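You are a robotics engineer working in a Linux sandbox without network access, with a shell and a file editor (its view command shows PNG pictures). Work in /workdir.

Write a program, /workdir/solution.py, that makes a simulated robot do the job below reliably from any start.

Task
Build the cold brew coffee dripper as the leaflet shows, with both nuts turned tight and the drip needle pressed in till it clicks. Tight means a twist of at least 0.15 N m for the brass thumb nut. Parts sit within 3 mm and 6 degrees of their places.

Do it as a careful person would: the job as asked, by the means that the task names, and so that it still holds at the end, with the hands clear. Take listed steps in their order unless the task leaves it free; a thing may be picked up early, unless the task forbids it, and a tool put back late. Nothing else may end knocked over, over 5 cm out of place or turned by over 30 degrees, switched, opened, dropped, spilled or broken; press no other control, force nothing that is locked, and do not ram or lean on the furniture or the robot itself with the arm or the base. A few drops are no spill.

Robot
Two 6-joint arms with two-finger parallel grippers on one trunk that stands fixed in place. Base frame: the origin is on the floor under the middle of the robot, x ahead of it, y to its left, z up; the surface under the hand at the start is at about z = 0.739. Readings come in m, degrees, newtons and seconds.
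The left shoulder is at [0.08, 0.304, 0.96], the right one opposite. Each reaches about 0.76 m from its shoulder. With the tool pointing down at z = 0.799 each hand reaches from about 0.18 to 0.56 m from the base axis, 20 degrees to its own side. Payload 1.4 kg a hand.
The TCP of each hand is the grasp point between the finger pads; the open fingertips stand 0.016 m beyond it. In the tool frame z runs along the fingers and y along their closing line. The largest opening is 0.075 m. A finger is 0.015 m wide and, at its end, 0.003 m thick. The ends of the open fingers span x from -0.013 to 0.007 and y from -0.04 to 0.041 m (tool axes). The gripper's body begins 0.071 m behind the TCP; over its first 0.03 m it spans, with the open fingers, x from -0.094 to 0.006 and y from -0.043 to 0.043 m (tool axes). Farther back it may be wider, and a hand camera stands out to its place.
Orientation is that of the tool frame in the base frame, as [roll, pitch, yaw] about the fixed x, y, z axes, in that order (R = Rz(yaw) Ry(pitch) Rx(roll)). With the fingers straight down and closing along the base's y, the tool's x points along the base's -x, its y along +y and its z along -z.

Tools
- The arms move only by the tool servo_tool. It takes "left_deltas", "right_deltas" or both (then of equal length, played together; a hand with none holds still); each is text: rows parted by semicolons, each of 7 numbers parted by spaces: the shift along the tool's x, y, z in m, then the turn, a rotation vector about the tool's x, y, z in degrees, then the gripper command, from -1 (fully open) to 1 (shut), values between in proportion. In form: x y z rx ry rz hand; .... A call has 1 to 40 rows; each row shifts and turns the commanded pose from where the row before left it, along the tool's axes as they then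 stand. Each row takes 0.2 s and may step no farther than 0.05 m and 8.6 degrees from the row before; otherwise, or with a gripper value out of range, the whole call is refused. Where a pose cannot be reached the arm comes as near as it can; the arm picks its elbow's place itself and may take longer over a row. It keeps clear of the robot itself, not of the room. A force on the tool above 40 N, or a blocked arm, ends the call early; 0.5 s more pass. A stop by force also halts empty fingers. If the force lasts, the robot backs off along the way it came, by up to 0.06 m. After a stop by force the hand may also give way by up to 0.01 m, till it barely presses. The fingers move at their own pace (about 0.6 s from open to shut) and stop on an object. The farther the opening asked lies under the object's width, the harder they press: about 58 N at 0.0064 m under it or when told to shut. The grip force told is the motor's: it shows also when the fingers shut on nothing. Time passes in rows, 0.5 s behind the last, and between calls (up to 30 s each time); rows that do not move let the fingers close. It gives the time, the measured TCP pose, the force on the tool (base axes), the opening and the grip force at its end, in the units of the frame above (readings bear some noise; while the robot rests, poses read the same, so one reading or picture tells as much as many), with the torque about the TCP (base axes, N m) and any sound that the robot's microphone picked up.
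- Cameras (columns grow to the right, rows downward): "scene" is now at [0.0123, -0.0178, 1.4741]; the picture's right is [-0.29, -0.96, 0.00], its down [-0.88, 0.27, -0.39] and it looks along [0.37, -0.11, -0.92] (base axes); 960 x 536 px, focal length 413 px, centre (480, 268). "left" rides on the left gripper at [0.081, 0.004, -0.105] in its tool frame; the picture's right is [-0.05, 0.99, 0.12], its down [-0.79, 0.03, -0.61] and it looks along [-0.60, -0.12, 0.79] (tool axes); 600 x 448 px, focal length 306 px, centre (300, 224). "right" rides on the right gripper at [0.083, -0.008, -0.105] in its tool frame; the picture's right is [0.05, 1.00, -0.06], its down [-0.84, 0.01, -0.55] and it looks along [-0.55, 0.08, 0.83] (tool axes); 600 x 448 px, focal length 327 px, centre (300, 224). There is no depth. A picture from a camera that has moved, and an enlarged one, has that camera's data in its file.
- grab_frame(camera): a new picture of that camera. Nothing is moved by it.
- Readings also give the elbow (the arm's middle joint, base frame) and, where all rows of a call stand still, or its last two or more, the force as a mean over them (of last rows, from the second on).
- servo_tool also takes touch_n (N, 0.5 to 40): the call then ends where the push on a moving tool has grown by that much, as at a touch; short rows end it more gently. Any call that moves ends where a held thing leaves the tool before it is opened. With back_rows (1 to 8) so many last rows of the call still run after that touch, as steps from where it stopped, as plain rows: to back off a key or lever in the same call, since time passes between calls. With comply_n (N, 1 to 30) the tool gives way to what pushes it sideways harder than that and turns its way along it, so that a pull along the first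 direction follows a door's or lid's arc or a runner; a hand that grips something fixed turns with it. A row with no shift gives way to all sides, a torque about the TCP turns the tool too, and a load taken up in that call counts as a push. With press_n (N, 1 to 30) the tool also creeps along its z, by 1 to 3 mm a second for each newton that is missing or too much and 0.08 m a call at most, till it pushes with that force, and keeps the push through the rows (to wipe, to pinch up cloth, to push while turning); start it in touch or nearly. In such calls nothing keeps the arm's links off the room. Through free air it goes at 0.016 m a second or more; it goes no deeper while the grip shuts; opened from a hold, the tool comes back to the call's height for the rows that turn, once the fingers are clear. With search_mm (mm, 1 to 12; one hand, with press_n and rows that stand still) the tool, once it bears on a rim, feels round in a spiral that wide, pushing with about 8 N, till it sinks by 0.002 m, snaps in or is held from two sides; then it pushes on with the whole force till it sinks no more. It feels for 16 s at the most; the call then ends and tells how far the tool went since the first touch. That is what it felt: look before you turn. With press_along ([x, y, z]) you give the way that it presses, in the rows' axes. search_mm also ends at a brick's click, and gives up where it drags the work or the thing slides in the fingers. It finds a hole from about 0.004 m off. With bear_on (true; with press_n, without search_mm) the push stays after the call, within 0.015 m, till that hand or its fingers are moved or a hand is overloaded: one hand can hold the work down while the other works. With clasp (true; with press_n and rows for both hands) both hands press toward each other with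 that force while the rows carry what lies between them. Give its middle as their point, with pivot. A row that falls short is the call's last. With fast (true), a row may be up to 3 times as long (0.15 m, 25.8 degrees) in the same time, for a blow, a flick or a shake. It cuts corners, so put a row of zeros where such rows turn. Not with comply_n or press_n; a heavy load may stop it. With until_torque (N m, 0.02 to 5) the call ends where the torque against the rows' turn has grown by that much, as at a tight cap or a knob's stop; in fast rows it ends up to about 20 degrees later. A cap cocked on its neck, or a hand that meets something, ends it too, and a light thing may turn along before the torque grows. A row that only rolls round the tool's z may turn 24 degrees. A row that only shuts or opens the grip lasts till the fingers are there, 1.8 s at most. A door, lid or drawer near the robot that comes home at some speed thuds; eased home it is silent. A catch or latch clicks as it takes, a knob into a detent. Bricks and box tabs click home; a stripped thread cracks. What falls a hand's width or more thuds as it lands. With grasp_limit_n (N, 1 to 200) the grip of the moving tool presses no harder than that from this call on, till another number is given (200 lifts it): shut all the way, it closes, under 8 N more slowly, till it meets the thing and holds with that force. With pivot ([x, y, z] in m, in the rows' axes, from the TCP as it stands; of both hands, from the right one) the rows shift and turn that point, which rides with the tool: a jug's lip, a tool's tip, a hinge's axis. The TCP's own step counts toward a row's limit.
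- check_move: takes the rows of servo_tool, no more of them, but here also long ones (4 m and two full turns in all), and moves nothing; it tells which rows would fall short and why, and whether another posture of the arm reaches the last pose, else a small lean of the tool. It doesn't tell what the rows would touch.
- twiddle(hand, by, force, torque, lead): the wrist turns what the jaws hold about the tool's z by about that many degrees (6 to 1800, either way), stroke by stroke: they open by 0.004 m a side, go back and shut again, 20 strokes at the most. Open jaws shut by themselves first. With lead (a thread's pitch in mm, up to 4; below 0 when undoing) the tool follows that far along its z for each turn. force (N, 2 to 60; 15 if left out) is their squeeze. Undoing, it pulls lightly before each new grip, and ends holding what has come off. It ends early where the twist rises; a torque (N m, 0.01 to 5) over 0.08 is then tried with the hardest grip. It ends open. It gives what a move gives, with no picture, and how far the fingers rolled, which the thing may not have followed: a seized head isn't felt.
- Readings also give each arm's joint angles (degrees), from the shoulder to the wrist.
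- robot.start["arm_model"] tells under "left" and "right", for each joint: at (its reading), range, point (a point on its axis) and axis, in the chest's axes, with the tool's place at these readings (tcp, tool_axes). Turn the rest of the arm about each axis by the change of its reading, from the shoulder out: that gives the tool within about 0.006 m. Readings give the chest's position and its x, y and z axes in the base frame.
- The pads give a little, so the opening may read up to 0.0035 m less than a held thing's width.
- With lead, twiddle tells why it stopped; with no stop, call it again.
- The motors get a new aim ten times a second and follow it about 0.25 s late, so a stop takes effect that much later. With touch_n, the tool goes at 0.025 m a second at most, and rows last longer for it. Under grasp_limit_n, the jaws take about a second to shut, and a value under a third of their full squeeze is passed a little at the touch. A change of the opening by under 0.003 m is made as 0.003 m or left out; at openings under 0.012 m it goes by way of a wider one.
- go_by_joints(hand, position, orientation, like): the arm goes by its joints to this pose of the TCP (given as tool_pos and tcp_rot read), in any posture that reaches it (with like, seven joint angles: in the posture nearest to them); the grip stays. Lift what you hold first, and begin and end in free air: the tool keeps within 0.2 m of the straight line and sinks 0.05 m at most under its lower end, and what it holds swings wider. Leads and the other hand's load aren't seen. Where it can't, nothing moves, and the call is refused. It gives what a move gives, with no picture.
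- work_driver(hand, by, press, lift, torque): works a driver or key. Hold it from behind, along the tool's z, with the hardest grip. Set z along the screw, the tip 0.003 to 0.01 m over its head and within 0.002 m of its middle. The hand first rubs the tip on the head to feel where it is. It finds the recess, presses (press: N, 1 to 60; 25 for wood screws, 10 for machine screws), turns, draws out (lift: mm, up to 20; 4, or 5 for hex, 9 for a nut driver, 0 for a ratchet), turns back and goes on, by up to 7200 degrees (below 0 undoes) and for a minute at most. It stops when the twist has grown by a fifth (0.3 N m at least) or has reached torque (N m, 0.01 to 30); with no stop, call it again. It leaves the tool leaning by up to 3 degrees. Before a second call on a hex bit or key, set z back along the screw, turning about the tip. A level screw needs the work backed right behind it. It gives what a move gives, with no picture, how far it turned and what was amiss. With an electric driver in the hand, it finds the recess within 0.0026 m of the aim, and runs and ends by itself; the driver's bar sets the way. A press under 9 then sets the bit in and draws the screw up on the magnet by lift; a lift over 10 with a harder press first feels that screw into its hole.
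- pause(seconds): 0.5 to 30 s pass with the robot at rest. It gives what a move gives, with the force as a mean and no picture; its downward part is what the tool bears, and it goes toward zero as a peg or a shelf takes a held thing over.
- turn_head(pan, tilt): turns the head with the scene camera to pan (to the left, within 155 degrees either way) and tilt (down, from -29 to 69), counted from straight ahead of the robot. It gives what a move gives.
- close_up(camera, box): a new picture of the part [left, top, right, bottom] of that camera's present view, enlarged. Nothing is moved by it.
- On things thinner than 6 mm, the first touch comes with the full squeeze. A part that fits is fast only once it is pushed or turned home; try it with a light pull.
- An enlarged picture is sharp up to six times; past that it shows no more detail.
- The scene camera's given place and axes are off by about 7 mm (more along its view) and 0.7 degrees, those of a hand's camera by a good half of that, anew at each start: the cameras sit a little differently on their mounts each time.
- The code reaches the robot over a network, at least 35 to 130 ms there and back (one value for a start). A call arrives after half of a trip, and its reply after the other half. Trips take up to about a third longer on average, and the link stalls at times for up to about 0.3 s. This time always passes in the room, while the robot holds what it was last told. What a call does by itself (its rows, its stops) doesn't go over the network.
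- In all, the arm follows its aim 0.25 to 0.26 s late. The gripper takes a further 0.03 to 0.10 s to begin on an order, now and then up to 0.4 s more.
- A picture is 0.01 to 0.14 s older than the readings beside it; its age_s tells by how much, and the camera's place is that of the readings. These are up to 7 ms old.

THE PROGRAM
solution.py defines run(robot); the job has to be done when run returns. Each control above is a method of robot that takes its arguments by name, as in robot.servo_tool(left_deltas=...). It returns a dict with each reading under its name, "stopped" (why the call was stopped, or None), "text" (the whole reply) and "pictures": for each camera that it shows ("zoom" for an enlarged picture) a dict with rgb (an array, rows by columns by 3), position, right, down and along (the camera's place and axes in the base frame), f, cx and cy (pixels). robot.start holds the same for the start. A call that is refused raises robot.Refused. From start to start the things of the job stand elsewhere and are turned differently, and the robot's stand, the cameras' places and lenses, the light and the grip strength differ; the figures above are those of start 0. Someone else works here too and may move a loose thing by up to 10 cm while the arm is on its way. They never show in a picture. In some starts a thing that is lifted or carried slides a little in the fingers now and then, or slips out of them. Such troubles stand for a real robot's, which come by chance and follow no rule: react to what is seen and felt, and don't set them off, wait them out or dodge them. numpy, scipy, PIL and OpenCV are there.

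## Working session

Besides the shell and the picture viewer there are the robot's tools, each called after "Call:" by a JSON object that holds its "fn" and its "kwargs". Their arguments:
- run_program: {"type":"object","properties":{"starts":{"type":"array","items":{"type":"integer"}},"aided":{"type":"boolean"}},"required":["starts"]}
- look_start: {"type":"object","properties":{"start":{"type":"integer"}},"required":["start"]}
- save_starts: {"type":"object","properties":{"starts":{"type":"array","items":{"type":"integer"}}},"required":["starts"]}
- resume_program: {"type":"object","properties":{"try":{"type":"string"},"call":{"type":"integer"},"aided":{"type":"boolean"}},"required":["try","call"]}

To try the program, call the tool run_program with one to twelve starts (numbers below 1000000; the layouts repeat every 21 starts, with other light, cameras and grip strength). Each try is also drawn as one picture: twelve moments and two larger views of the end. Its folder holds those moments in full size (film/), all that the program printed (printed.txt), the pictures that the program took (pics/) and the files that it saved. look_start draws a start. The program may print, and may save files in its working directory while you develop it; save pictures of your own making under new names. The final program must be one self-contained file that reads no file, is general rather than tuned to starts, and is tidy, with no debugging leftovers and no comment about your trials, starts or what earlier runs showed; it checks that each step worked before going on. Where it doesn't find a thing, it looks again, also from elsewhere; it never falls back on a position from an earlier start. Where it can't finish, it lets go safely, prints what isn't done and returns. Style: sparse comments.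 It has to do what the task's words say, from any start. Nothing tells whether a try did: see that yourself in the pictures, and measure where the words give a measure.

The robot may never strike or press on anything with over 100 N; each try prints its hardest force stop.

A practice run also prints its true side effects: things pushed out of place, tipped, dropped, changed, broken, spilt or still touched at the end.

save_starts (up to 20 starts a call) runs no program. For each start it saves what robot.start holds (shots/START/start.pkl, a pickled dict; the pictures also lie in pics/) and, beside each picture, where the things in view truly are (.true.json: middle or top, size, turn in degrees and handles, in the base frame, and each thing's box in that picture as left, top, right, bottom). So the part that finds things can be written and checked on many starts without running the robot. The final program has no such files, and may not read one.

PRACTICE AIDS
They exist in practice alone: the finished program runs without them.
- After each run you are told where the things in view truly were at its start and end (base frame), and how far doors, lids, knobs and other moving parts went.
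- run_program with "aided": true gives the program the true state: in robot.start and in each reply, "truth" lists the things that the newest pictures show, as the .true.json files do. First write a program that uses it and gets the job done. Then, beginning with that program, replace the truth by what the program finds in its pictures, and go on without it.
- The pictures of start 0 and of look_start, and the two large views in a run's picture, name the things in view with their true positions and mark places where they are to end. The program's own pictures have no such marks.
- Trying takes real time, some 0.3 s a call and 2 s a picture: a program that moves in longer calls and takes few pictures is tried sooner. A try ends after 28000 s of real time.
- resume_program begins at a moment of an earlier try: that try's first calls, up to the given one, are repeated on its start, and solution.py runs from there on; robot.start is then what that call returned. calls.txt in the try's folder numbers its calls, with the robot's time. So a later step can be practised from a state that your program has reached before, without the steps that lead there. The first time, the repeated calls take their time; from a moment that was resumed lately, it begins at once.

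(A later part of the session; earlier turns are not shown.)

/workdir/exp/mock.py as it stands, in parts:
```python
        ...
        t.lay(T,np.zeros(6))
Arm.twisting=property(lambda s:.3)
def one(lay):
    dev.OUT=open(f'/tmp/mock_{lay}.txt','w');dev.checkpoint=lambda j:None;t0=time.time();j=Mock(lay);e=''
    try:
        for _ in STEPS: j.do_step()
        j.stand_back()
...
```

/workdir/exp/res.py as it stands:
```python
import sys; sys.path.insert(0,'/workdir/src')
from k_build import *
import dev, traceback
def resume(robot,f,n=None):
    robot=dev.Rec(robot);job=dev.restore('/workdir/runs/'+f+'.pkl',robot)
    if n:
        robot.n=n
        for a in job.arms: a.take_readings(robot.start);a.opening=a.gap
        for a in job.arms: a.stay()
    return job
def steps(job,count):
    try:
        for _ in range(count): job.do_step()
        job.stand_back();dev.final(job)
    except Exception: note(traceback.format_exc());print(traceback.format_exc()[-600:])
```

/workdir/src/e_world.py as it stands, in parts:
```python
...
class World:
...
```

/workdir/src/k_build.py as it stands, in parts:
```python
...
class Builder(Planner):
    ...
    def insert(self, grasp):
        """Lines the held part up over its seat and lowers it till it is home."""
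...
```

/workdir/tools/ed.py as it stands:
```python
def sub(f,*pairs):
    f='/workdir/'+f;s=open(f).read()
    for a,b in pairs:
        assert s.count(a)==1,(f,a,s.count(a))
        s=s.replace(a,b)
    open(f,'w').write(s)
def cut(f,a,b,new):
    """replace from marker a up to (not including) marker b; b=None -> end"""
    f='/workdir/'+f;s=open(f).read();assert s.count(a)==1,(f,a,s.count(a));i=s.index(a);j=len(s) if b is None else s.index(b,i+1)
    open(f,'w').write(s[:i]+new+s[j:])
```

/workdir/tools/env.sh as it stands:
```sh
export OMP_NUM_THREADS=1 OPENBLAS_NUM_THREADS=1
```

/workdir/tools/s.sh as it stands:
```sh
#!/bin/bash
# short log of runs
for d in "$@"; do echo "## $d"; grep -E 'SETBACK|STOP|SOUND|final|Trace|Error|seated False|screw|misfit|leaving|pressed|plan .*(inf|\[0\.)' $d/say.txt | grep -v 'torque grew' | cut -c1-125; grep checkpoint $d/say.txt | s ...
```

```bash
cd /workdir && cat src/e_world.py
```

```text
from d_fit import *


# ---------------------------------------------------------------- what is believed about the robot and the things

def spread(aside, up, tilt, turn):
    """Standard deviations of a pose, from mm and degrees."""
    return np.array([aside * MM, aside * MM, up * MM, tilt * DEG, tilt * DEG, turn * DEG])


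class Belief:
    """One Gaussian over everything that is known only roughly."""

    def __init__(self):
        self.x, self.P = np.zeros(0), np.zeros((0, 0))

    def add(self, sigma, mean=0.0):
        k = len(self.x) + np.arange(len(sigma))
        self.x, self.P = np.r_[self.x, np.zeros(len(k)) + mean], np.pad(self.P, (0, len(k)))
        self.loosen(k, sigma)
        return k

    def loosen(self, k, sigma):
        self.P[k, k] += np.square(sigma)

    def fade(self, k, sigma, keep=0.0):
        self.x[k] *= keep
        self.P[k] *= keep
        self.P[:, k] *= keep
        self.loosen(k, np.sqrt(1 - keep ** 2) * sigma)

    def factor(self, k):
        """L such that x + L z, with z of unit variance, has the right spread in the entries k."""
        k = k[np.diag(self.P)[k] > 1e-14]
        sigma = np.sqrt(np.diag(self.P)[k])
        gain, axes = np.linalg.eigh(self.P[np.ix_(k, k)] / np.outer(sigma, sigma))
        live = gain > 1e-8
        return self.P[:, k] / sigma @ axes[:, live] / np.sqrt(gain[live])

    def update(self, L, z, covariance):
        self.x = self.x + L @ z
        P = self.P - L @ (np.eye(len(z)) - covariance) @ L.T
        self.P = (P + P.T) / 2

    def slopes(self, function, L):
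        return (np.array([function(self.x + 0.01 * way) for way in L.T]) - function(self.x)) * 100

    def impose(self, misses, entries):
        """Takes in that misses(x), which depends on these entries, is zero with unit variance."""
        L = self.factor(entries)
        slopes = self.slopes(misses, L)
        covariance = np.linalg.inv(np.eye(len(slopes)) + slopes @ slopes.T)
        self.update(L, -covariance @ slopes @ misses(self.x), covariance)

    def tie(self, k, function, entries):
        """Has the so far independent entries k change as function(x), which depends on these other entries, does."""
        L = self.factor(entries)
        self.P -= L @ L.T
        L[k] = self.slopes(function, L).T
        self.P += L @ L.T


class Limb:
    """An arm's readings and how its true pose differs from them."""

    PLAY = np.array([0.1, 0.1, 0.1, 0.14, 0.12, 0.15]) * DEG
    BACKLASH = np.array([0.11, 0.05, 0.05, 0.05, 0.07, 0.06]) * DEG
    berth = 8 * MM

    def __init__(self, belief, name, start):
        self.belief, self.name = belief, name
        self.footing = belief.add(np.array([40, 6, 8, 0.3, 0.6, 1]) * spread(1, 1, 1, 1), (0, 0, 0, 0, -1.2 * DEG, 0))
        self.offsets = belief.add(np.array([1, 0.8, 1, 4.2, 3, 3]) * DEG)
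        self.sag = belief.add(np.array([0, 0.6, 1.3, 2.5, 2, 0]) * DEG, np.array([0, 1.2, -0.6, 7, 13, 0]) * DEG)
        self.play = belief.add(self.PLAY)
        self.entries = np.r_[self.footing, self.offsets, self.sag, self.play]
        self.q, self.slack = None, np.zeros(6)
        self.take_readings(start)
        belief.impose(lambda x: self.error_ahead(x).ravel() / (2 * MM), self.entries)
        self.mount = inv(self.read) @ Picture(start['pictures'][name]).told

    def take_readings(self, reply):
        self.told = [reply[self.name + key] for key in ('_tool_pos', '_tcp_rot', '_joint angles')]
        roll, pitch, yaw = np.radians(self.told[1])
        self.read = frame(self.told[0], rz(yaw) @ ry(pitch) @ rx(roll))
        self.gap, self.squeeze = (float(reply[self.name + key]) for key in ('_finger_gap', '_grip_force'))
        self.force, self.torque = (np.array(reply[self.name + key], float) for key in ('_contact_force', '_ft_torque'))
        q = inverse(self.name, self.read)
        if self.q is not None:
            moved = np.abs(q - self.q).sum()
            self.belief.fade(self.play, self.PLAY, np.exp(-moved / 2 - min(0.2, 30 * moved)))
            self.slack = np.clip(self.slack - (q - self.q), -self.BACKLASH, self.BACKLASH)
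        self.q, self.levers = q, self.levers_at(q)

    def levers_at(self, q):
        """For these readings, the lever of the hand's weight on each joint and how the joints make up for the footing."""
        T, points, axes = chain(self.name, q + self.belief.x[self.offsets])
        weight = (T @ (-0.044, 0, -0.11, 1))[..., None, :3]
        J = np.concatenate([np.cross(axes, shoulder(self.name) - points), axes], -1)
        return np.cross(weight - points, axes)[..., 2], np.linalg.solve(J @ np.swapaxes(J, -1, -2) + 1e-4 * np.eye(6), J)

    def error(self, levers, x=None):
        x = self.belief.x if x is None else x
        footing = levers[1] @ x[self.footing]
        footing /= np.maximum(1, np.linalg.norm(footing, axis=-1, keepdims=True) / 0.2)
        return x[self.offsets] + x[self.play] + x[self.sag] * levers[0] + footing + self.slack

    def error_ahead(self, x):
        """How far the TCP is misread straight ahead of the shoulder, where the readings are calibrated."""
        T = frame([(ahead, shoulder(self.name)[1], z) for ahead in (0.3, 0.4) for z in (0.78, 0.96)], TOOL_DOWN)
        q = self.posture(T)
        return (self.tool(q + self.error(self.levers_at(q), x)) - T)[:, :3, 3]

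    def angles(self, x=None):
        return self.q + self.error(self.levers, x)

    def pose(self, x=None):
        return self.tool(self.angles(x))

    def tool(self, q):
        return forward(self.name, q)

    def posture(self, T):
        return inverse(self.name, T)

    def angles_to_read(self, q, rounds=5):
        read = q - self.belief.x[self.offsets]
        for _ in range(rounds):
            read = q - self.error(self.levers_at(np.maximum(read, JOINT_LOW + 3 * DEG)))
        return read

    def leeway(self, q):
        return np.minimum(leeway(self.angles_to_read(q, 1)), leeway(q, 2 * DEG))

    def self_gap(self, q):
        """How much nearer the robot, which goes by its readings, lets the hand come to the trunk and the upper arm."""
        T, points, _ = chain(self.name, self.angles_to_read(q, 1))
        lift, elbow = points[..., 1, :], points[..., 2, :]
        limb = np.concatenate([np.linspace(lift - 0.06 * UP, lift, 3), np.linspace(lift, elbow, 12)])
        balls = moved_balls(T, np.vstack([hand_balls(round(OPEN / MM)), self.camera_balls]))
        gaps, near = np.ones(balls.shape[:-1]), balls[..., 0] < 0.23
        gaps[near] = TRUNK.distance(balls[near][:, :3]) - balls[near][:, 3]
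        return np.minimum(gaps.min(-1), np.linalg.norm(limb - balls[..., -1, :3], axis=-1).min(0) - 0.052) - self.berth

    def way(self, a, b):
        return norm((a - b) * (0.4, 0.35, 0.3, 0.15, 0.15, 0.1))

    def subdivide(self, path, step, turn):
        """Postures along a joint path, at most this far apart at the tool."""
        postures = [path[:1]]
        for a, b in zip(path, path[1:]):
            T = forward(self.name, np.linspace(a, b, 9))
            strides = np.max([gap_between(A, B) for A, B in zip(T, T[1:])], 0) / (step, turn)
            postures.append(np.linspace(a, b, 2 + int(8 * strides.max()))[1:])
        return np.vstack(postures)

    def balls(self, q=None, gap=None, load=np.zeros((0, 4))):
        T, points, axes = chain(self.name, self.angles() if q is None else q)
        gap = self.gap if gap is None else gap
        carried = np.vstack([hand_balls(round(gap / MM)), self.camera_balls, load])
        return np.concatenate([moved_balls(T, carried), link_balls(points, axes)], -2)

    @cached_property
    def camera_balls(self):
        return camera_balls(self.mount)

    def blockers(self, own_camera):
        T = self.pose()
        shapes = [(FINGERS[side], T @ frame((0, side * self.gap / 2, 0))) for side in FINGERS] + [(CARRIAGE, T)]
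        if not own_camera:
            shapes.append((Shape(Balls(self.balls()[len(hand_balls(0)) - 5:] + (0, 0, 0, 0.004))), np.eye(4)))
        return shapes


class Thing:
    """Lies on the table, rests on another thing or is held by an arm, unless it is lost."""

    def __init__(self, world, kind):
        self.world, self.kind, self.shape = world, kind, SHAPES[kind]
        self.own = world.belief.add(np.zeros(6))
        self.parent = self.local = self.last = None
        self.pivot, self.astray = np.eye(4), False

    def lose(self):
        self.last = self.last if self.lost else self.pose()
        self.parent, self.local, self.astray = None, None, True

    @property
    def lost(self):
        return self.local is None or (isinstance(self.parent, Thing) and self.parent.lost)

    def put(self, parent, local, sigma, pivot=np.eye(4)):
        """On another thing, local is given at nominal size. The spread applies about the pivot."""
        self.parent, self.local, self.pivot = parent, local, pivot
        self.world.belief.fade(self.own, sigma)

    def lay(self, T, sigma):
        """Has it lie by itself at this pose; the spread applies in level axes."""
        self.put(None, raised(T, -self.world.table), sigma, frame(self.shape.middle * (T[2, 2] < 0.5), T[:3, :3].T))

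    def loosen(self, sigma):
        self.world.belief.loosen(self.own, sigma)

    def nominal(self, x=None):
        x = self.world.belief.x if x is None else x
        local = self.local
        if isinstance(self.parent, Thing):
            local = frame(local[:3, 3] * x[SCALE], local[:3, :3])
        return (self.parent.pose(x) if self.parent else frame((0, 0, x[TABLE]))) @ local

    def pose(self, x=None):
        x = self.world.belief.x if x is None else x
        return self.nominal(x) @ self.pivot @ twist(x[self.own]) @ inv(self.pivot)

    def place(self, x=None):
        """Like pose, with the size in it."""
        return self.pose(x) @ scaled(self.world.size_of(self.kind, x))

    def is_under(self, p):
        return self.shape.distance(apply(inv(self.pose()), [p]) * (1, 1, 0))[0] < 5 * MM

    @property
    def entries(self):
        return np.r_[self.own, self.parent.entries if self.parent else TABLE]

    @property
    def position(self):
        return self.pose()[:3, 3]

    @property
    def middle(self):
        return apply(self.place(), self.shape.middle)

    @property
    def corners(self):
        return apply(self.place(), self.shape.corners)

    @property
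    def fallen(self):
        return tilt_of(self.pose()) > 50 * DEG

    @property
    def held(self):
        return isinstance(self.parent, Limb)


SCALE, TABLE = 0, 1
KINDS = ['base', 'cup', 'beaker', 'funnel', 'long', 'long', 'shelf', 'shelf', 'amber', 'filter', 'dish', 'short',
         'short', 'nut', 'nut', 'flask', 'needle', 'lid', 'rack', 'rest', 'leaflet']
FITTINGS = ('rack', 'rest', 'leaflet')
JITTER = spread(0.15, 0.3, 0.01, 0.05)


class World:
    def __init__(self, start, limb=Limb):
        self.belief = Belief()
        self.belief.add([0.05], 1.0)
        self.belief.add([0.008], 0.741)
        self.mounts = {'scene': self.belief.add(spread(4.5, 10, 0.45, 0.45))}
        self.mounts.update({name: self.belief.add(spread(2.5, 5.6, 0.25, 0.25)) for name in SIDE})
        self.arms = {name: limb(self.belief, name, start) for name in SIDE}
        self.things = [Thing(self, kind) for kind in KINDS]
        self.rng = np.random.default_rng(0)
        self.table_edges, self.own_sizes = None, {'leaflet': 1.0, 'rest': 1.0}

    def inside_table(self, P):
        return -np.max(P[..., :2] @ self.table_edges[:, :2].T + self.table_edges[:, 2], -1)

    @property
    def scale(self):
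        return self.belief.x[SCALE]

    @property
    def table(self):
        return self.belief.x[TABLE]

    def size_of(self, kind, x=None):
        return self.own_sizes.get(kind, (self.belief.x if x is None else x)[SCALE])

    def all(self, *kinds):
        return [t for t in self.things if t.kind in kinds]

    def one(self, kind):
        return self.all(kind)[0]

    def known(self, but=()):
        return [t for t in self.things if not t.lost and t not in but]

    def loose(self):
        return [t for t in self.known() if t.parent is None]

    def camera(self, picture, x=None):
        x = self.belief.x if x is None else x
        T = picture.told @ twist(x[self.mounts[picture.camera]])
        arm = self.arms.get(picture.camera)
        return arm.pose(x) @ inv(arm.read) @ T if arm else T

    def bearing_on(self, picture):
        """The entries of the belief that bear on all that a picture shows."""
        arm = self.arms.get(picture.camera)
        return np.array([SCALE, TABLE, *self.mounts[picture.camera], *(arm.entries if arm else ())])

    def blockers(self, picture, but=(), x=None):
        """Whatever can hide something, each with the transform from the camera to it."""
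        C, present = self.camera(picture, x), self.camera(picture)
        body = [(PLINTH, np.eye(4))] + [pair for arm in self.arms.values() for pair in arm.blockers(arm.name == picture.camera)]
        return [(t.shape, np.linalg.inv(t.place(x)) @ C) for t in self.known(but)] + [(s, inv(T) @ present) for s, T in body]

    def fit(self, pictures, things):
        """Fits the things to the pictures; the belief stays as it is till the fit is accepted."""
        entries = [t.entries for t in things] + [self.bearing_on(p) for p in pictures]
        L = self.belief.factor(np.unique(np.concatenate(entries)))
        mean, count = self.belief.x.copy(), L.shape[1]

        def model(z):
            x = mean + L @ z[:count]
            places = np.array([t.place(x) for t in things]) @ scaled(1 + 0.003 * z[count])
            jitters = z[count + 1:].reshape(-1, 6) * JITTER
            return np.array([inv(self.camera(p, x) @ twist(j)) @ places for p, j in zip(pictures, jitters)])

        views = [(p, self.blockers(p, things)) for p in pictures]
        fit = Fit(views, [t.shape for t in things], model, count + 1 + 6 * len(pictures))
        fit.factor = L
        fit.search(self.rng)
        fit.views = [(p, self.blockers(p, things, self.outcome(fit))) for p in pictures]
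        fit.retrace()
        return fit.refine()

    def outcome(self, fit):
        return self.belief.x + fit.factor @ fit.x[:fit.factor.shape[1]]

    def accept(self, fit):
        count = fit.factor.shape[1]
        self.belief.update(fit.factor, fit.x[:count], np.linalg.inv(fit.information)[:count, :count])

    def fit_fingers(self, picture):
        """Finds how a hand's camera sits from the fingers in its picture."""
        arm, mount = self.arms[picture.camera], self.mounts[picture.camera]
        L, mean = self.belief.factor(mount), self.belief.x.copy()

        def model(z):
            seat = inv(arm.read) @ picture.told @ twist((mean + L @ z[:6])[mount])
            return np.array([[inv(seat @ twist(z[6:] * spread(0.3, 0.3, 0.1, 0.1)))]])

        fits = [Fit([(picture, [])], [finger_outline(arm.name, arm.gap)], model, 12).search(self.rng).refine((3, 2, 1.5, 1))
                for _ in range(2)]
        fit = max(fits, key=Fit.support)
        fit.factor = L
        if fit.support()[0] > 0.6:
            self.accept(fit)
            arm.mount = inv(arm.read) @ picture.told @ twist(self.belief.x[mount])
            return True
        return False
```

```bash
cd /workdir && . tools/env.sh && python - <<'E'
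import sys; sys.path.insert(0,'tools')
from ed import *
sub('exp/mock.py',("Arm.twisting=property(lambda s:.3)","""Arm.twisting=property(lambda s:.3)
class FF:
    views=[]
    def support(s): return (1,100)
World.fit=lambda s,*a:FF();World.outcome=lambda s,f:s.belief.x;dev.sighted=lambda *a:None"""))
E
timeout 500 python exp/mock.py 9 2 5 10 | cut -c1-200; cat src/c_shapes.py
```

```text
9 built 17 sim 752 calls 350 cpu 14 
2 built 17 sim 763 calls 344 cpu 16 
5 built 17 sim 756 calls 350 cpu 17 
10 built 17 sim 853 calls 385 cpu 22 
       plan filter 8.24 right [11. 74. 44. 7. 0. -0.] lean 55 55 [0. 0. 1. 0.33 0. 0.75]
       plan nut 6.06 right [18. 65. 61. 11. -0. -0.] lean 43 43 [0. 0. 1. 0.33 0. 0.75]
       plan lid 9.52 right [24. 80. 33. 20. 13. 12.] lean 48 48 [0. 0. 1. 0.33 0. 0.75]
from b_kin import *


# ---------------------------------------------------------------- shapes

SLACK = 0.05 * MM


class Wall:
    """A convex outline, scaled along an upward profile of (size, height) corners in mm."""

    def __init__(self, outline, profile, centre=(0, 0), sharp=False):
        self.round = outline is None
        if self.round:
            a = np.arange(48) * np.pi / 24
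            outline = np.c_[np.cos(a), np.sin(a)]
        self.outline = np.asarray(outline, float)
        self.profile = np.array(profile, float) * MM
        self.centre = np.array(centre, float) * MM
        self.sharp = sharp
        self.sides = np.roll(self.outline, -1, 0) - self.outline
        self.normals = unit(self.sides[:, ::-1] * (1, -1))
        self.offsets = np.sum(self.normals * self.outline, 1)

    def sizes_at(self, z):
        for (a, z0), (b, z1) in zip(self.profile, self.profile[1:]):
            if z0 < z < z1:
                return a, b
        return None

    def loop(self, size, z, step):
        ends = np.cumsum(np.linalg.norm(self.sides, axis=1))
        count = 4 * max(6, int(ends[-1] * size / step / 4))
        at = (np.arange(count) + 0.5) * ends[-1] / count
        k = np.searchsorted(ends, at)
        along = unit(self.sides[k])
        xy = (self.outline[k] + self.sides[k] - along * (ends[k] - at)[:, None]) * size + self.centre
        return np.c_[xy, np.full(count, z), along, np.zeros(count)]

    def uprights(self, eye, step):
        """Upright edges: a sharp outline's corners, or else the two contours seen from the eye."""
        found = []
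        to_eye = eye[:2] - self.centre
        for (a, z0), (b, z1) in zip(self.profile, self.profile[1:]):
            if z1 - z0 < 2.5 * MM:
                continue
            if self.sharp:
                spots = self.outline
            elif self.round:
                cos = (a + (b - a) * (eye[2] - z0) / (z1 - z0)) / (norm(to_eye) + 1e-9)
                if abs(cos) > 0.97:
                    continue
                angles = np.arctan2(to_eye[1], to_eye[0]) + np.arccos(cos) * np.array([-1, 1])
                spots = np.c_[np.cos(angles), np.sin(angles)]
            else:
                facing = self.normals @ to_eye > self.offsets * a
                spots = self.outline[facing != np.roll(facing, 1)]
            count = max(2, int((z1 - z0) / step))
            t = (np.arange(count)[:, None] + 0.5) / count
            for spot in spots:
                low, high = np.r_[spot * a + self.centre, z0], np.r_[spot * b + self.centre, z1]
                found.append(np.c_[low + t * (high - low), np.tile(unit(high - low), (count, 1))])
        return found

    def outside(self, xy, size):
        """Signed distance of points from the outline."""
        if self.round:
            return np.linalg.norm(xy - self.centre, axis=-1) - size
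        return np.max((xy - self.centre) @ self.normals.T - self.offsets * size, -1)

    def clip(self, start, way, size):
        """The stretch of each line that runs inside the outline."""
        start = start - self.centre
        if not self.round:
            return clip_planes(start, way, self.normals, self.offsets * size - SLACK)
        a, b = np.sum(way * way, 1) + 1e-15, np.sum(start * way, 1)
        root = b * b - a * (np.sum(start * start, 1) - (size - SLACK) ** 2)
        half = np.where(root > 0, np.sqrt(np.abs(root)), -1.0)
        return (-b - half) / a, (-b + half) / a


def clip_planes(start, way, normals, offsets):
    rate = way @ normals.T
    rate[np.abs(rate) < 1e-12] = 1e-12
    t = (offsets - start @ normals.T) / rate
    return np.where(rate < 0, t, -np.inf).max(1), np.where(rate > 0, t, np.inf).min(1)


class Piece:
    """One outer wall less the walls of its holes."""

    def __init__(self, outer, *holes, clear=False, rings=(), step=2 * MM):
        self.outer, self.clear, self.step = outer, clear, step
        self.walls = (outer,) + holes
        loops = [w.loop(size, z, step) for w in self.walls for size, z in w.profile]
        loops += [outer.loop(outer.profile[-1, 0], z * MM, 2 * step) for z in rings]
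        self.loops = np.vstack(loops)
        self.corners = np.vstack([np.c_[outer.outline * size + outer.centre, np.full(len(outer.outline), z)]
                                  for size, z in outer.profile])
        levels = np.unique(np.concatenate([w.profile[:, 1] for w in self.walls]))
        self.slabs = []
        for z0, z1 in zip(levels, levels[1:]):
            z = (z0 + z1) / 2
            self.slabs.append((z0, z1, outer.sizes_at(z), [(h, h.sizes_at(z)) for h in holes if h.sizes_at(z)]))

    def edges(self, eye):
        return np.vstack([self.loops] + [e for w in self.walls for e in w.uprights(eye, self.step)])

    def hides(self, P, eye):
        hidden = np.zeros(len(P), bool)
        way = eye - P
        way[np.abs(way[:, 2]) < 1e-9, 2] = 1e-9
        for z0, z1, sizes, holes in () if self.clear else self.slabs:
            ta, tb = (z0 + SLACK - P[:, 2]) / way[:, 2], (z1 - SLACK - P[:, 2]) / way[:, 2]
            t0, t1 = self.outer.clip(P[:, :2], way[:, :2], min(sizes))
            t0 = np.maximum(np.maximum(t0, np.minimum(ta, tb)), 0)
            t1 = np.minimum(np.minimum(t1, np.maximum(ta, tb)), 1)
            k = np.flatnonzero((t1 > t0) & ~hidden)
            for hole, widths in holes:
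                if len(k):
                    ends = [hole.outside(P[k, :2] + t[k, None] * way[k, :2], max(widths)) for t in (t0, t1)]
                    k = k[np.maximum(*ends) > SLACK]
            hidden[k] = True
        return hidden

    def distance(self, P):
        nearest = np.full(len(P), np.inf)
        for z0, z1, sizes, holes in self.slabs:
            aside = self.outer.outside(P[:, :2], max(sizes))
            for hole, widths in holes:
                aside = np.maximum(aside, -hole.outside(P[:, :2], min(widths)))
            above = np.maximum(z0 - P[:, 2], P[:, 2] - z1)
            nearest = np.minimum(nearest, np.where((aside > 0) & (above > 0), np.hypot(aside, above), np.maximum(aside, above)))
        return nearest


class Domed(Piece):
    """A cylinder with a rounded top, of which only the contour shows."""

    def __init__(self, radius, side, height):
        super().__init__(turned((radius, 0), (radius, side), (0.7 * radius, height)), step=1.5 * MM)
        self.centre, self.axes = UP * side * MM, np.array([radius, radius, height - side]) * MM

    def edges(self, eye):
        edges, to_eye = super().edges(eye), (eye - self.centre) / self.axes
        across = unit(np.cross(to_eye, UP))
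        axes, a = np.array([across, np.cross(across, unit(to_eye))]), np.linspace(0.1, np.pi - 0.1, 22)
        contour = to_eye / (to_eye @ to_eye) + np.c_[np.cos(a), np.sin(a)] @ axes
        along = unit(np.c_[-np.sin(a), np.cos(a)] @ axes * self.axes)
        return np.vstack([edges[edges[:, 2] < self.centre[2] - SLACK], np.c_[self.centre + contour * self.axes, along]])

    def hides(self, P, eye):
        return super().hides(P, eye) & ((P[:, 2] < self.centre[2]) | (np.linalg.norm((P - self.centre) / self.axes, axis=1) > 1.1))


class Solid:
    """The convex hull of corners in mm, with those of its edges that show well."""

    def __init__(self, corners, lines=()):
        self.corners = np.array(corners, float) * MM
        planes = np.unique(ConvexHull(self.corners).equations.round(7), axis=0)
        self.normals, self.offsets = planes[:, :3], -planes[:, 3]
        rows = [np.zeros((0, 6))]
        for a, b, count in lines:
            a, b, t = np.multiply(a, MM), np.multiply(b, MM), (np.arange(count)[:, None] + 0.5) / count
            rows.append(np.c_[a + t * (b - a), np.tile(unit(b - a), (count, 1))])
        self.lines = np.vstack(rows)

    def edges(self, eye):
        return self.lines

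    def hides(self, P, eye):
        t0, t1 = clip_planes(P, eye - P, self.normals, self.offsets - SLACK)
        return np.minimum(t1, 1) > np.maximum(t0, 0)

    def distance(self, P):
        return np.max(P @ self.normals.T - self.offsets, 1)


class Balls:
    def __init__(self, balls):
        self.centres, self.radii = balls[:, :3], balls[:, 3]
        self.corners = np.vstack([self.centres + np.outer(self.radii, 1.8 * d) for d in np.r_[np.eye(3), -np.eye(3)]])

    def hides(self, P, eye):
        way, to = P - eye, self.centres - eye
        length = np.linalg.norm(way, axis=1, keepdims=True)
        along = way @ to.T / length
        return np.any((np.sum(to * to, 1) - along ** 2 < self.radii ** 2) & (along > 0) & (along < length), 1)

    def distance(self, P):
        return np.min(np.linalg.norm(P[:, None] - self.centres, axis=2) - self.radii, 1)


class Shape:
    """A union of pieces, with its origin in the middle of its foot."""

    def __init__(self, *pieces):
        self.pieces = pieces
        self.corners = np.vstack([p.corners for p in pieces])
        self.low, self.high = self.corners.min(0), self.corners.max(0)
        self.height = self.high[2]
        self.radius = np.linalg.norm(self.corners[:, :2], axis=1).max()
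        self.middle = (self.low + self.high) / 2
        self.reach = np.linalg.norm(self.corners - self.middle, axis=1).max()

    def edges(self, eye):
        """Rows of point and direction along every edge."""
        return np.vstack([p.edges(eye) for p in self.pieces])

    def hides(self, P, eye):
        way, to = unit(P - eye), self.middle - eye
        near = np.flatnonzero(to @ to - (way @ to) ** 2 < self.reach ** 2)
        hidden = np.zeros(len(P), bool)
        for piece in self.pieces if len(near) else ():
            hidden[near] |= piece.hides(P[near], eye)
        return hidden

    def distance(self, P):
        return np.min([p.distance(P) for p in self.pieces], 0)

    @cached_property
    def skin(self):
        """Points spread over the surface."""
        counts = np.minimum(np.ceil((self.high - self.low) / (1.5 * MM)).astype(int) + 1, 70)
        axes = [np.linspace(a, b, n) for a, b, n in zip(self.low, self.high, counts)]
        P = np.stack(np.meshgrid(*axes), -1).reshape(-1, 3)
        P = P[np.random.default_rng(0).permutation(len(P))[:30000]]
        inner = np.all([self.distance(P + d * 1.6 * MM) < 1e-6 for d in np.r_[np.eye(3), -np.eye(3)]], 0)
        P = np.vstack([self.corners, P[(self.distance(P) < 1e-6) & ~inner]])
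        return P[np.unique(np.round(P / (10 * MM)), axis=0, return_index=True)[1]]


def turned(*profile):
    return Wall(None, profile)


def square(*profile, x=0):
    return Wall([(1, -1), (1, 1), (-1, 1), (-1, -1)], profile, (x, 0), sharp=True)


def block(length, width, height, y=0):
    outline = np.array([(1, -1), (1, 1), (-1, 1), (-1, -1)]) * (length / 2, width / 2)
    return Piece(Wall(outline, [(1, 0), (1, height)], (0, y), sharp=True), step=4 * MM)


def plate(discs, height, facets):
    a = np.arange(facets) * 2 * np.pi / facets
    points = np.vstack([np.c_[x + r * np.cos(a), y + r * np.sin(a)] for x, y, r in discs])
    return Wall(points[ConvexHull(points).vertices], [(1, 0), (1, height)])


SPAN = 72
SHAPES = {
    'base': Shape(Piece(plate([(x, y, 14) for x in (-86, 86) for y in (-48, 48)], 26, 16),
                        turned((30.5, 12), (30.5, 25), (31.5, 26)),
                        *[square((6.3, 12), (6.3, 25), (7.3, 26), x=x) for x in (-SPAN, SPAN)], step=3 * MM)),
    'shelf': Shape(Piece(plate([(0, 0, 36), (SPAN, 0, 17), (-SPAN, 0, 17)], 10, 24),
                         turned((22.5, 0), (22.5, 9), (23.5, 10)),
                         *[square((6.4, 0), (6.4, 9), (7.4, 10), x=x) for x in (-SPAN, SPAN)], step=3 * MM)),
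    'cup': Shape(Piece(turned((29, 0), (30, 1), (30, 31.8)), turned((26.6, 4), (26.6, 31), (27.6, 31.8)))),
    'beaker': Shape(Piece(turned((24.2, 0), (26, 2), (26, 84.7)), turned((23, 4), (23, 84.7)),
                          clear=True, rings=(35, 47, 59, 71))),
    'funnel': Shape(Piece(turned((20.4, 0), (22.4, 2), (22.4, 8), (28, 8), (28, 22.7)),
                          turned((2.7, 0), (2.7, 3), (19.2, 3), (19.2, 11), (25, 15), (25.3, 22.7)))),
    'long': Shape(Piece(square((5, 0), (6, 1), (6, 13), (11, 13), (11, 132), (6, 132), (6, 154), (5, 155)), step=3 * MM)),
    'amber': Shape(Piece(turned((20.2, 0), (22, 2), (22, 28), (27, 28), (27, 62.7)),
                         turned((18.8, 4), (18.8, 31), (24, 34), (24, 62.7)), clear=True)),
    'filter': Shape(Piece(turned((17, 0), (18, 1), (18, 4), (2, 4), (2, 37), (6, 39), (6, 49), (5, 50)))),
    'dish': Shape(Piece(turned((22, 0), (23.4, 1.5), (23.4, 6), (28, 6), (28, 17.7)),
                        turned((20.3, 2.6), (20.3, 9), (25.6, 12), (25.6, 17.7)))),
    'short': Shape(Piece(square((11, 0), (11, 70), (6, 70), (6, 77.5), (5, 78.7)), square((6.4, 0), (6.4, 14))),
                   Piece(turned((3, 78.7), (3, 89), (2, 90)))),
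    'nut': Shape(Domed(12.2, 10.5, 16)),
    'flask': Shape(Piece(turned((20.2, 0), (22, 2), (22, 22), (30, 22), (30, 76.6)),
                         turned((19, 3), (19, 25), (27, 28), (27, 76.6)), clear=True, rings=(35.7, 46, 56.5, 67)),
                   Piece(turned((7.8, 3), (7.8, 16)), turned((3, 3), (3, 12), (6, 16)))),
    'needle': Shape(Piece(turned((1.5, 0), (3, 2), (3, 80.5), (6.3, 80.5), (6.3, 98), (4.4, 100)))),
    'lid': Shape(Piece(turned((24.8, 0), (26.4, 1.6), (26.4, 6), (30, 6), (30, 15), (29, 16)),
                       turned((9.2, 0), (7.7, 1.4), (7.7, 16)))),
    'rack': Shape(block(220, 60, 18.8)),
    'rest': Shape(block(184, 10.5, 15.5, -40), block(184, 10.5, 15.5, 40), block(10.5, 69.5, 6)),
    'leaflet': Shape(Solid([(x, y, z) for y in (-226, 226) for x, z in ((-2, 0), (156, 274), (175, 0))])),
}
```

```bash
cd /workdir && cat src/g_plan.py; tools/s.sh runs/043_start450 | tail -40 | cut -c1-220
```

```text
from f_find import *


# ---------------------------------------------------------------- planning

# Width of each part where it is held, and the heights over its foot that suit the fingertips, in mm.
GRIPS = {'cup': (60, (15, 23)), 'beaker': (52, (55, 72)), 'funnel': (56, (10, 15)), 'long': (22, (100, 120)),
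         'shelf': (13.5, (2.5,)), 'amber': (54, (36, 52)), 'filter': (12, (39, 43)), 'dish': (56, (9, 12)),
         'short': (22, (42, 58)), 'nut': (24.4, (4, 6)), 'flask': (60, (42, 62)), 'needle': (12.6, (82,)),
         'lid': (60, (9, 11))}
SHELF_WALL, RIM = 29.25, 3.5 * MM
HOLLOW = ('cup', 'beaker', 'funnel', 'amber', 'dish', 'flask')
# The leaflet's steps, in mm: the part, its place along the base, the height of its foot over the base's foot, how far
# over that it first passes another part, where the snug fit begins, and the earlier steps whose parts take it.
Step = namedtuple('Step', 'kind x z entry snug on')
STEPS = [Step(*row) for row in (
    ('cup', 0, 12, 14, 14, ()), ('beaker', 0, 16, 28, 28, (0,)), ('funnel', 0, 93, 8, 8, (1,)),
    ('long', -SPAN, 13, 13, 13, ()), ('long', SPAN, 13, 13, 13, ()), ('shelf', 0, 145, 23, 23, (3, 4)),
    ('amber', 0, 127, 28, 28, (5,)), ('filter', 0, 131, 59, 30, (6,)), ('dish', 0, 184, 6, 6, (6,)),
    ('short', -SPAN, 155, 13, 13, (3,)), ('short', SPAN, 155, 13, 13, (4,)), ('shelf', 0, 225, 20, 20, (9, 10)),
    ('nut', -SPAN, 241, 5, 5, (9,)), ('nut', SPAN, 241, 5, 5, (10,)), ('flask', 0, 213, 22, 22, (11,)),
    ('needle', 0, 217, 73, 12, (14,)), ('lid', 0, 284, 31, 31, (14,)))]
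NUT_TRAVEL, PITCH = 6, 1
TIGHT, HARDEST_PUSH, STRETCHED = 0.27, 30, 48 * DEG


def grip_across(lean):
    """The tool's pose when it has an upright body between its fingertips at the origin."""
    deeper = np.sign(lean) * np.interp(abs(lean) / DEG, (30, 55, 70, 80), (0, 4.5, 4.5, 3)) * MM
    return frame((deeper, 0, 0), tool_axes(0, lean)) @ frame((np.interp(lean % np.pi, (0, 40 * DEG), (2.5 * MM, -2 * MM)), 0, -0.016))


def styles(kind, size):
    """Ways to hold a part, as tool poses in its frame, and what each costs."""
    found = []
    for lean in np.array([0, 8, 16, 24, 31, 37, 43, 48, 52, 55, 58, 61, 65, 70, 80, 90, 105, -75, -90]) * DEG:
        tips = grip_across(lean)
        for k, height in enumerate(GRIPS[kind][1]):
            cost = ((lean - 10 * DEG) / (45 * DEG)) ** 2 + 0.3 * k
            if kind == 'shelf':
                found += [(frame(R=rz(a * DEG)) @ shifted(tips, np.array([0, side * SHELF_WALL, height]) * MM * size),
                           cost + abs(a) / 40) for side in (-1, 1) for a in (-14, 0, 14) if 0 <= lean < 60 * DEG]
            else:
                found.append((raised(tips, height * MM * size), cost))
    return [np.array(column) for column in zip(*found)]


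def odd_holds(kind, size):
    """For each stretch of a toppled part, its width and the holds there that do for shifting it."""
    profile = SHAPES[kind].pieces[0].outer.profile * size
    leans = [(lean - back) * DEG for lean in (32, 40, 50, 62, 75, 90, 105, 120) for back in (0, 180)]
    for (radius, low), (_, high) in zip(profile, profile[1:]):
        if high - low > 2.5 * MM:
            heights = np.linspace(low, high, 3 + 2 * int((high - low) / 0.02))[1::2]
            yield 2 * radius, np.array([raised(grip_across(lean), height) for lean in leans for height in heights])


def rim_pinches(kind, size):
    """Tool poses in a hollow part's frame that have its rim between the fingers, most of them aslant."""
    shape = SHAPES[kind]
    return np.array([frame((0, side * (shape.radius * size - 1.5 * MM), shape.height * size - 8 * MM),
                           rx(-side * slant * DEG) @ tool_axes(0, lean * DEG)) @ frame(-PADS)
                     for side, lean, slant in product((-1, 1), (-20, 0, 20, 40), (0, 14, 24, 32, 38, 44, 50, 56))])


def squared(hold):
    """The hold that comes of a slanted pinch once the part has tipped flat against the pads."""
    middle, closing = apply(hold, PADS), hold[:3, 1]
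    return swung(hold, rot(unit(np.cross(UP, closing)) * np.arcsin(closing[2])), middle)


class Room:
    """What an arm can run into."""

    def __init__(self, world, arm, but=(), alone=False):
        self.world, self.arm = world, arm
        self.items = [(t.shape, t.pose(), world.size_of(t.kind)) for t in world.known(but) if not t.held]
        self.items.append((TRUNK, np.eye(4), 1.0))
        for other in () if alone else set(world.arms.values()) - {arm}:
            balls = other.balls()[FINGER_BALLS - 12:] + (0, 0, 0, 0.02)
            self.items.append((Shape(Balls(np.vstack([balls, (*other.pose()[:3, 3], 0.06)]))), np.eye(4), 1.0))

    def only(self, thing, T):
        room = copy(self)
        room.items = [(thing.shape, T, self.world.size_of(thing.kind))]
        return room

    def gaps(self, balls, far=0.04):
        """Distance from each ball to the nearest thing."""
        flat = balls.reshape(-1, 4)
        P, r = flat[:, :3], flat[:, 3]
        nearest = np.full(len(P), far)
        low, high = P.min(0, initial=9) - 0.05 - far, P.max(0, initial=-9) + 0.05 + far
        for shape, T, size in self.items:
            middle, half = apply(T, shape.middle * size), np.abs(T[:3, :3]) @ (shape.high - shape.middle) * size
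            if np.all(middle + half > low) and np.all(middle - half < high):
                k = np.flatnonzero(P[:, 2] - r - nearest < middle[2] + half[2])
                k = k[np.max(np.abs(P[k] - middle) - half, 1) < r[k] + nearest[k]]
                if len(k):
                    nearest[k] = np.minimum(nearest[k], shape.distance(apply(inv(T), P[k]) / size) * size - r[k])
        return nearest.reshape(balls.shape[:-1])

    def clearance(self, q, gap, load=np.zeros((0, 4))):
        """The least room round the arm in each posture; the fingers may come nearer the table than the rest."""
        balls = self.arm.balls(q, gap, load)
        over_table = balls[..., 2] - balls[..., 3] - self.world.table
        over_table[..., :FINGER_BALLS] *= 6
        room = np.minimum(self.gaps(balls), over_table)
        room[..., FINGER_BALLS:] -= 3 * MM
        room[..., -LINK_BALLS:] -= 5 * MM
        return np.minimum(room.min(-1), 3 * self.arm.self_gap(q))

    def passable(self, path, gap, load, margin, ends):
        """Whether the joint path keeps the margin, which shrinks toward ends that lie closer to things."""
        q = self.arm.subdivide(path, 0.012, 4 * DEG)
        at = self.arm.tool(q)[:, :3, 3]
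        for end, clearance in ends:
            way = np.linalg.norm(at - self.arm.tool(end)[:3, 3], axis=1) + 0.05 * np.abs(q - end).max(1)
            margin = np.minimum(margin, clearance - 1.5 * MM + 0.15 * way)
        return bool(np.all(self.clearance(q, gap, load) > margin))

    def route(self, start, goal, gap, load):
        """Postures that lead from start to goal, or None."""
        arm, rng = self.arm, self.world.rng
        ends = [(q, float(self.clearance(q, gap, load))) for q in (start, goal)]
        for margin, count in ((0.025, 60), (0.015, 150), (0.007, 300)):
            def free(*path):
                return self.passable(path, gap, load, margin, ends)

            if free(start, goal):
                return [start, goal]
            share = np.clip(rng.uniform(-0.4, 1.4, (6 * count, 1)), 0, 1)
            T = arm.tool(start + share * (goal - start))
            out = unit((T[:, :3, 3] - shoulder(arm.name)) * (1, 1, 0))
            bold = rng.uniform(0.1, 1, (len(T), 1))
            shift = UP * rng.uniform(0, 0.25, (len(T), 1)) - out * rng.uniform(0, 0.15, (len(T), 1)) + rng.normal(0, 0.04, (len(T), 3))
            via = arm.posture(shifted(T, bold * shift))
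            via[:, 3] = np.minimum(via[:, 3], JOINT_HIGH[3] - 9 * DEG)
            via = via[arm.leeway(via) > 2 * DEG]
            via = via[self.clearance(via, gap, load) > margin][:count]
            via = sorted(via, key=lambda q: arm.way(start, q) + arm.way(q, goal))
            firsts, lasts = [], []
            for q in via:
                first, last = free(start, q), free(q, goal)
                if first and last:
                    return [start, q, goal]
                firsts, lasts = firsts + [q] * first, lasts + [q] * last
                for a, b in [(q, b) for b in lasts[-4:] if first] + [(a, q) for a in firsts[-4:] if last]:
                    if free(a, b):
                        return [start, a, b, goal]
        return None


# The tool's pose at the part, the part's pose, the open hand's pose clear of it, the width that is held, the opening,
# the lift that frees the part, and whether this is where the part belongs.
Grasp = namedtuple('Grasp', 'arm tool part clear width opening rise home')


class Grasps:
    """For each way to hold a thing, the best side from which an arm takes or leaves it at one pose."""

    def __init__(self, room, thing, T, rise, home=False, holds=None, width=None):
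        arm, size, kind = room.arm, room.world.size_of(thing.kind), thing.kind
        holds, cost = styles(kind, size) if holds is None else (holds, np.zeros(len(holds)))
        width = width or GRIPS[kind][0] * MM * size
        opening = min(OPEN, width + (0.008 if home else 0.016) + 0.014 * np.abs(holds[:, 2, 1]).max())
        if kind in SYMMETRY:
            sides = np.arange(0, 6.2, SYMMETRY[kind])
        elif 25 * DEG < tilt_of(T) < 155 * DEG:
            sides = np.arctan2(T[2, 1], T[2, 0]) + np.arange(0, 6.2, 15 * DEG)
        else:
            sides = bearing(arm.name, T[:3, 3]) - yaw_of(T) + np.arange(0, 6.2, 15 * DEG)
        parts = T @ frame(R=rz(sides))
        tools = parts @ holds[:, None]
        total = cost[:, None] + 12 * tools[..., 2, 1] ** 2
        total[np.abs(tools[..., 2, 1] - holds[:, None, 2, 1]) > 0.55] = np.inf
        itself = room.only(thing, T)

        def toll(poses, gap, live, loaded=False):
            """What it costs to be there, for the worst of the poses."""
            tolls = np.where(live, 0.0, np.inf)
            for pose in poses:
                q = arm.posture(pose)
                leeway = arm.leeway(q)
                tolls[leeway < 2 * DEG] = np.inf
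                k = np.isfinite(tolls)
                clear = room.clearance(q[k], gap)
                if not loaded:
                    clear = np.minimum(clear, 6 * itself.gaps(arm.balls(q[k], gap), 0.006).min(-1, initial=1))
                tight = np.where(clear > 1 * MM, 4 * np.exp(-np.abs(clear) / 0.005), np.inf) + 3 * np.exp(-leeway[k] / (5 * DEG))
                tolls[k] = np.maximum(tolls[k], tight + (q[k, 4] / 1.1) ** 2 + (q[k, 5] / 2.5) ** 2)
            return tolls

        total += toll([tools], opening, np.isfinite(total))
        if kind == 'needle' and home:
            q = arm.posture(tools)
            lead = HARDEST_PUSH * arm.wind_up(q, T[:3, 3])
            total += np.abs(lead).max(-1) / (10 * DEG) + np.maximum(0, 1 - arm.leeway(q + lead) / (2 * DEG))
        total += 0.5 * toll([raised(tools, rise), raised(tools, rise / 2)], width, np.isfinite(total), True)
        tips = tools[..., :3, 3] + 0.016 * tools[..., :3, 2]
        over = (apply(T, thing.shape.corners * size)[:, 2].max() - tips[..., 2:]) + max(0.022, 0.6 * rise * (kind == 'filter'))
        back = -tools[..., :3, 2]
        beside = (thing.shape.radius * size + 0.03) / (np.linalg.norm(back[..., :2], axis=-1, keepdims=True) + 1e-6)
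        ways = np.array([back * np.minimum(over / np.maximum(back[..., 2:], 0.1), beside), UP * over])
        tolls = np.array([toll([shifted(tools, way * t) for t in (1, 0.6, 0.3)], opening, np.isfinite(total)) for way in ways])
        total += 0.5 * tolls.min(0)
        self.pose, self.cost = T, total.min(1)
        clear = shifted(tools, np.where((tolls[0] <= tolls[1])[..., None], *ways))
        self.best = [Grasp(arm, tools[k, s], parts[s], clear[k, s], width, opening, rise, home)
                     for k, s in enumerate(total.argmin(1))]
## runs/043_start450
140/193/255 SETBACK Setback('the long has shifted in the fingers')
143/196/259 leaving long 2.65 True
221/299/403 STOP stopped in row 7 (right hand): the held thing left the tool; the commanded pose is now the measured one
223/300/404 SETBACK Stopped('stopped in row 7 (right hand): the held thing left the tool; the commanded pose is now the measu
344/465/686 SETBACK Astray('the short is no longer where it was')
372/515/753 SETBACK Astray("the short isn't to be seen")
401/566/817 SETBACK Astray("the short isn't to be seen")
421/595/849 plan short inf
421/595/856 plan short 11.5 left [10. 45. 99. -9. -1. 23.] lean 44.5 30 [0.66 -0.75 0. 0.26 0.07 0.76]
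424/607/867 SETBACK Astray('the short is no longer where it was')
436/615/885 plan short inf
436/615/889 plan short inf
436/615/889 plan short inf
436/615/896 SETBACK Setback('the short is out of reach')
446/633/912 plan short inf
446/633/916 plan short inf
446/633/916 plan short inf
446/633/923 SETBACK Setback('the short is out of reach')
456/648/939 plan short inf
456/648/943 plan short inf
456/648/943 plan short inf
456/648/950 SETBACK Setback('the short is out of reach')
466/664/966 plan short inf
466/664/971 plan short inf
466/664/971 plan short inf
466/664/978 SETBACK Setback('the short is out of reach')
466/664/978 == final 10 real 978 cpu 161 {'servo_tool': 622, 'turn_head': 1, 'pause': 34, 'grab_frame': 23, 'close_up': 127, 
29/56/59 == checkpoint 0 s 1.0484 table 0.7464 real 59 cpu 1
103/150/195 == checkpoint 3 s 1.0535 table 0.7462 real 195 c
341/461/681 == checkpoint 10 s 1.0542 table 0.7464 real 681 
467/664/987 truth s 1.060 [0.489, 0.151, 0.761] 175 dish [-1 -0.] [184 201.9]; filter [-1 1.] [131.1 181.1]; glass [-1 1.] [127.4 189.6]; funnel [0 0.] [ 93.4 116 ]; beaker [1 0.] [ 16 100.9]; cup [0 0.] [12.3 44.3]; she
```

```bash
cd /workdir && cat > solution.py <<'E'
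import sys; sys.path[:0]=['/workdir/exp','/workdir/src']
from res import *
def run(robot):
    dev.NOALIGN=1
    job=resume(robot,'043_start450/state_321');steps(job,2)
E
ls runs/043_start450/ | head -30
```

```text
calls.txt
film
film.png
final.jpg
log.pkl
ov
ov_001.jpg
ov_002.jpg
ov_003.jpg
ov_004.jpg
ov_005.jpg
ov_006.jpg
ov_007.jpg
ov_008.jpg
ov_009.jpg
ov_010.jpg
ov_011.jpg
ov_012.jpg
ov_013.jpg
ov_014.jpg
ov_015.jpg
ov_016.jpg
ov_017.jpg
ov_018.jpg
ov_019.jpg
ov_020.jpg
ov_021.jpg
ov_022.jpg
ov_023.jpg
ov_024.jpg
```

Call:
{"fn": "resume_program", "kwargs": {"try": "043_start450", "call": 321, "aided": true}}

```text
start 450: the program ran to its end; ended at 505 s after 57 calls; force stops 0; side effects: none; picture: runs/044_start450/film.png
truly, at the start (base frame, m): dripper base middle [0.489, 0.151, 0.761], turned 175.0 degrees; long post middle [0.564, 0.423, 0.836], turned 88.0 degrees; short post middle [0.563, 0.375, 0.815], turned -81.0 degrees; long post middle [0.566, 0.472, 0.836], turned -94.0 degrees; short post middle [0.562, 0.326, 0.815], turned -81.0 degrees; dripper shelf middle [0.477, -0.018, 0.768], turned 6.0 degrees; dripper shelf middle [0.48, -0.117, 0.764], turned -2.0 degrees; cork cup middle [0.222, 0.352, 0.764], turned 135.0 degrees; coffee beaker middle [0.39, 0.458, 0.792], turned 79.0 degrees; beaker funnel middle [0.43, 0.355, 0.759], turned -41.0 degrees; steel filter middle [0.449, 0.67, 0.774], turned 156.0 degrees; shower dish middle [0.321, -0.025, 0.757], turned -112.0 degrees; blue water flask middle [0.309, 0.298, 0.788], turned -23.0 degrees; flask lid middle [0.267, 0.523, 0.756], turned -157.0 degrees; brass thumb nut middle [0.617, -0.14, 0.756], turned -92.0 degrees; brass thumb nut middle [0.489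, -0.184, 0.756], turned 15.0 degrees
truly, at the end (base frame, m): dripper base middle [0.489, 0.151, 0.761], turned 175.0 degrees; long post middle [0.565, 0.144, 0.843], turned 83.0 degrees; short post middle [0.413, 0.157, 0.959], turned -94.0 degrees; long post middle [0.414, 0.157, 0.843], turned -96.0 degrees; short post middle [0.566, 0.145, 0.959], turned -96.0 degrees; dripper shelf middle [0.489, 0.151, 0.906], turned -5.0 degrees; dripper shelf middle [0.48, -0.117, 0.764], turned -2.0 degrees; cork cup middle [0.489, 0.151, 0.777], turned 143.0 degrees; coffee beaker middle [0.488, 0.151, 0.809], turned 34.0 degrees; beaker funnel middle [0.489, 0.151, 0.858], turned -54.0 degrees; amber grounds glass middle [0.49, 0.15, 0.915], turned 68.0 degrees; steel filter middle [0.49, 0.15, 0.912], turned 93.0 degrees; shower dish middle [0.49, 0.151, 0.952], turned -81.0 degrees; blue water flask middle [0.309, 0.298, 0.788], turned -23.0 degrees; flask lid middle [0.267, 0.523, 0.756], turned -157.0 degrees; brass thumb nut middle [0.617, -0.14, 0.756], turned -92.0 degrees
```

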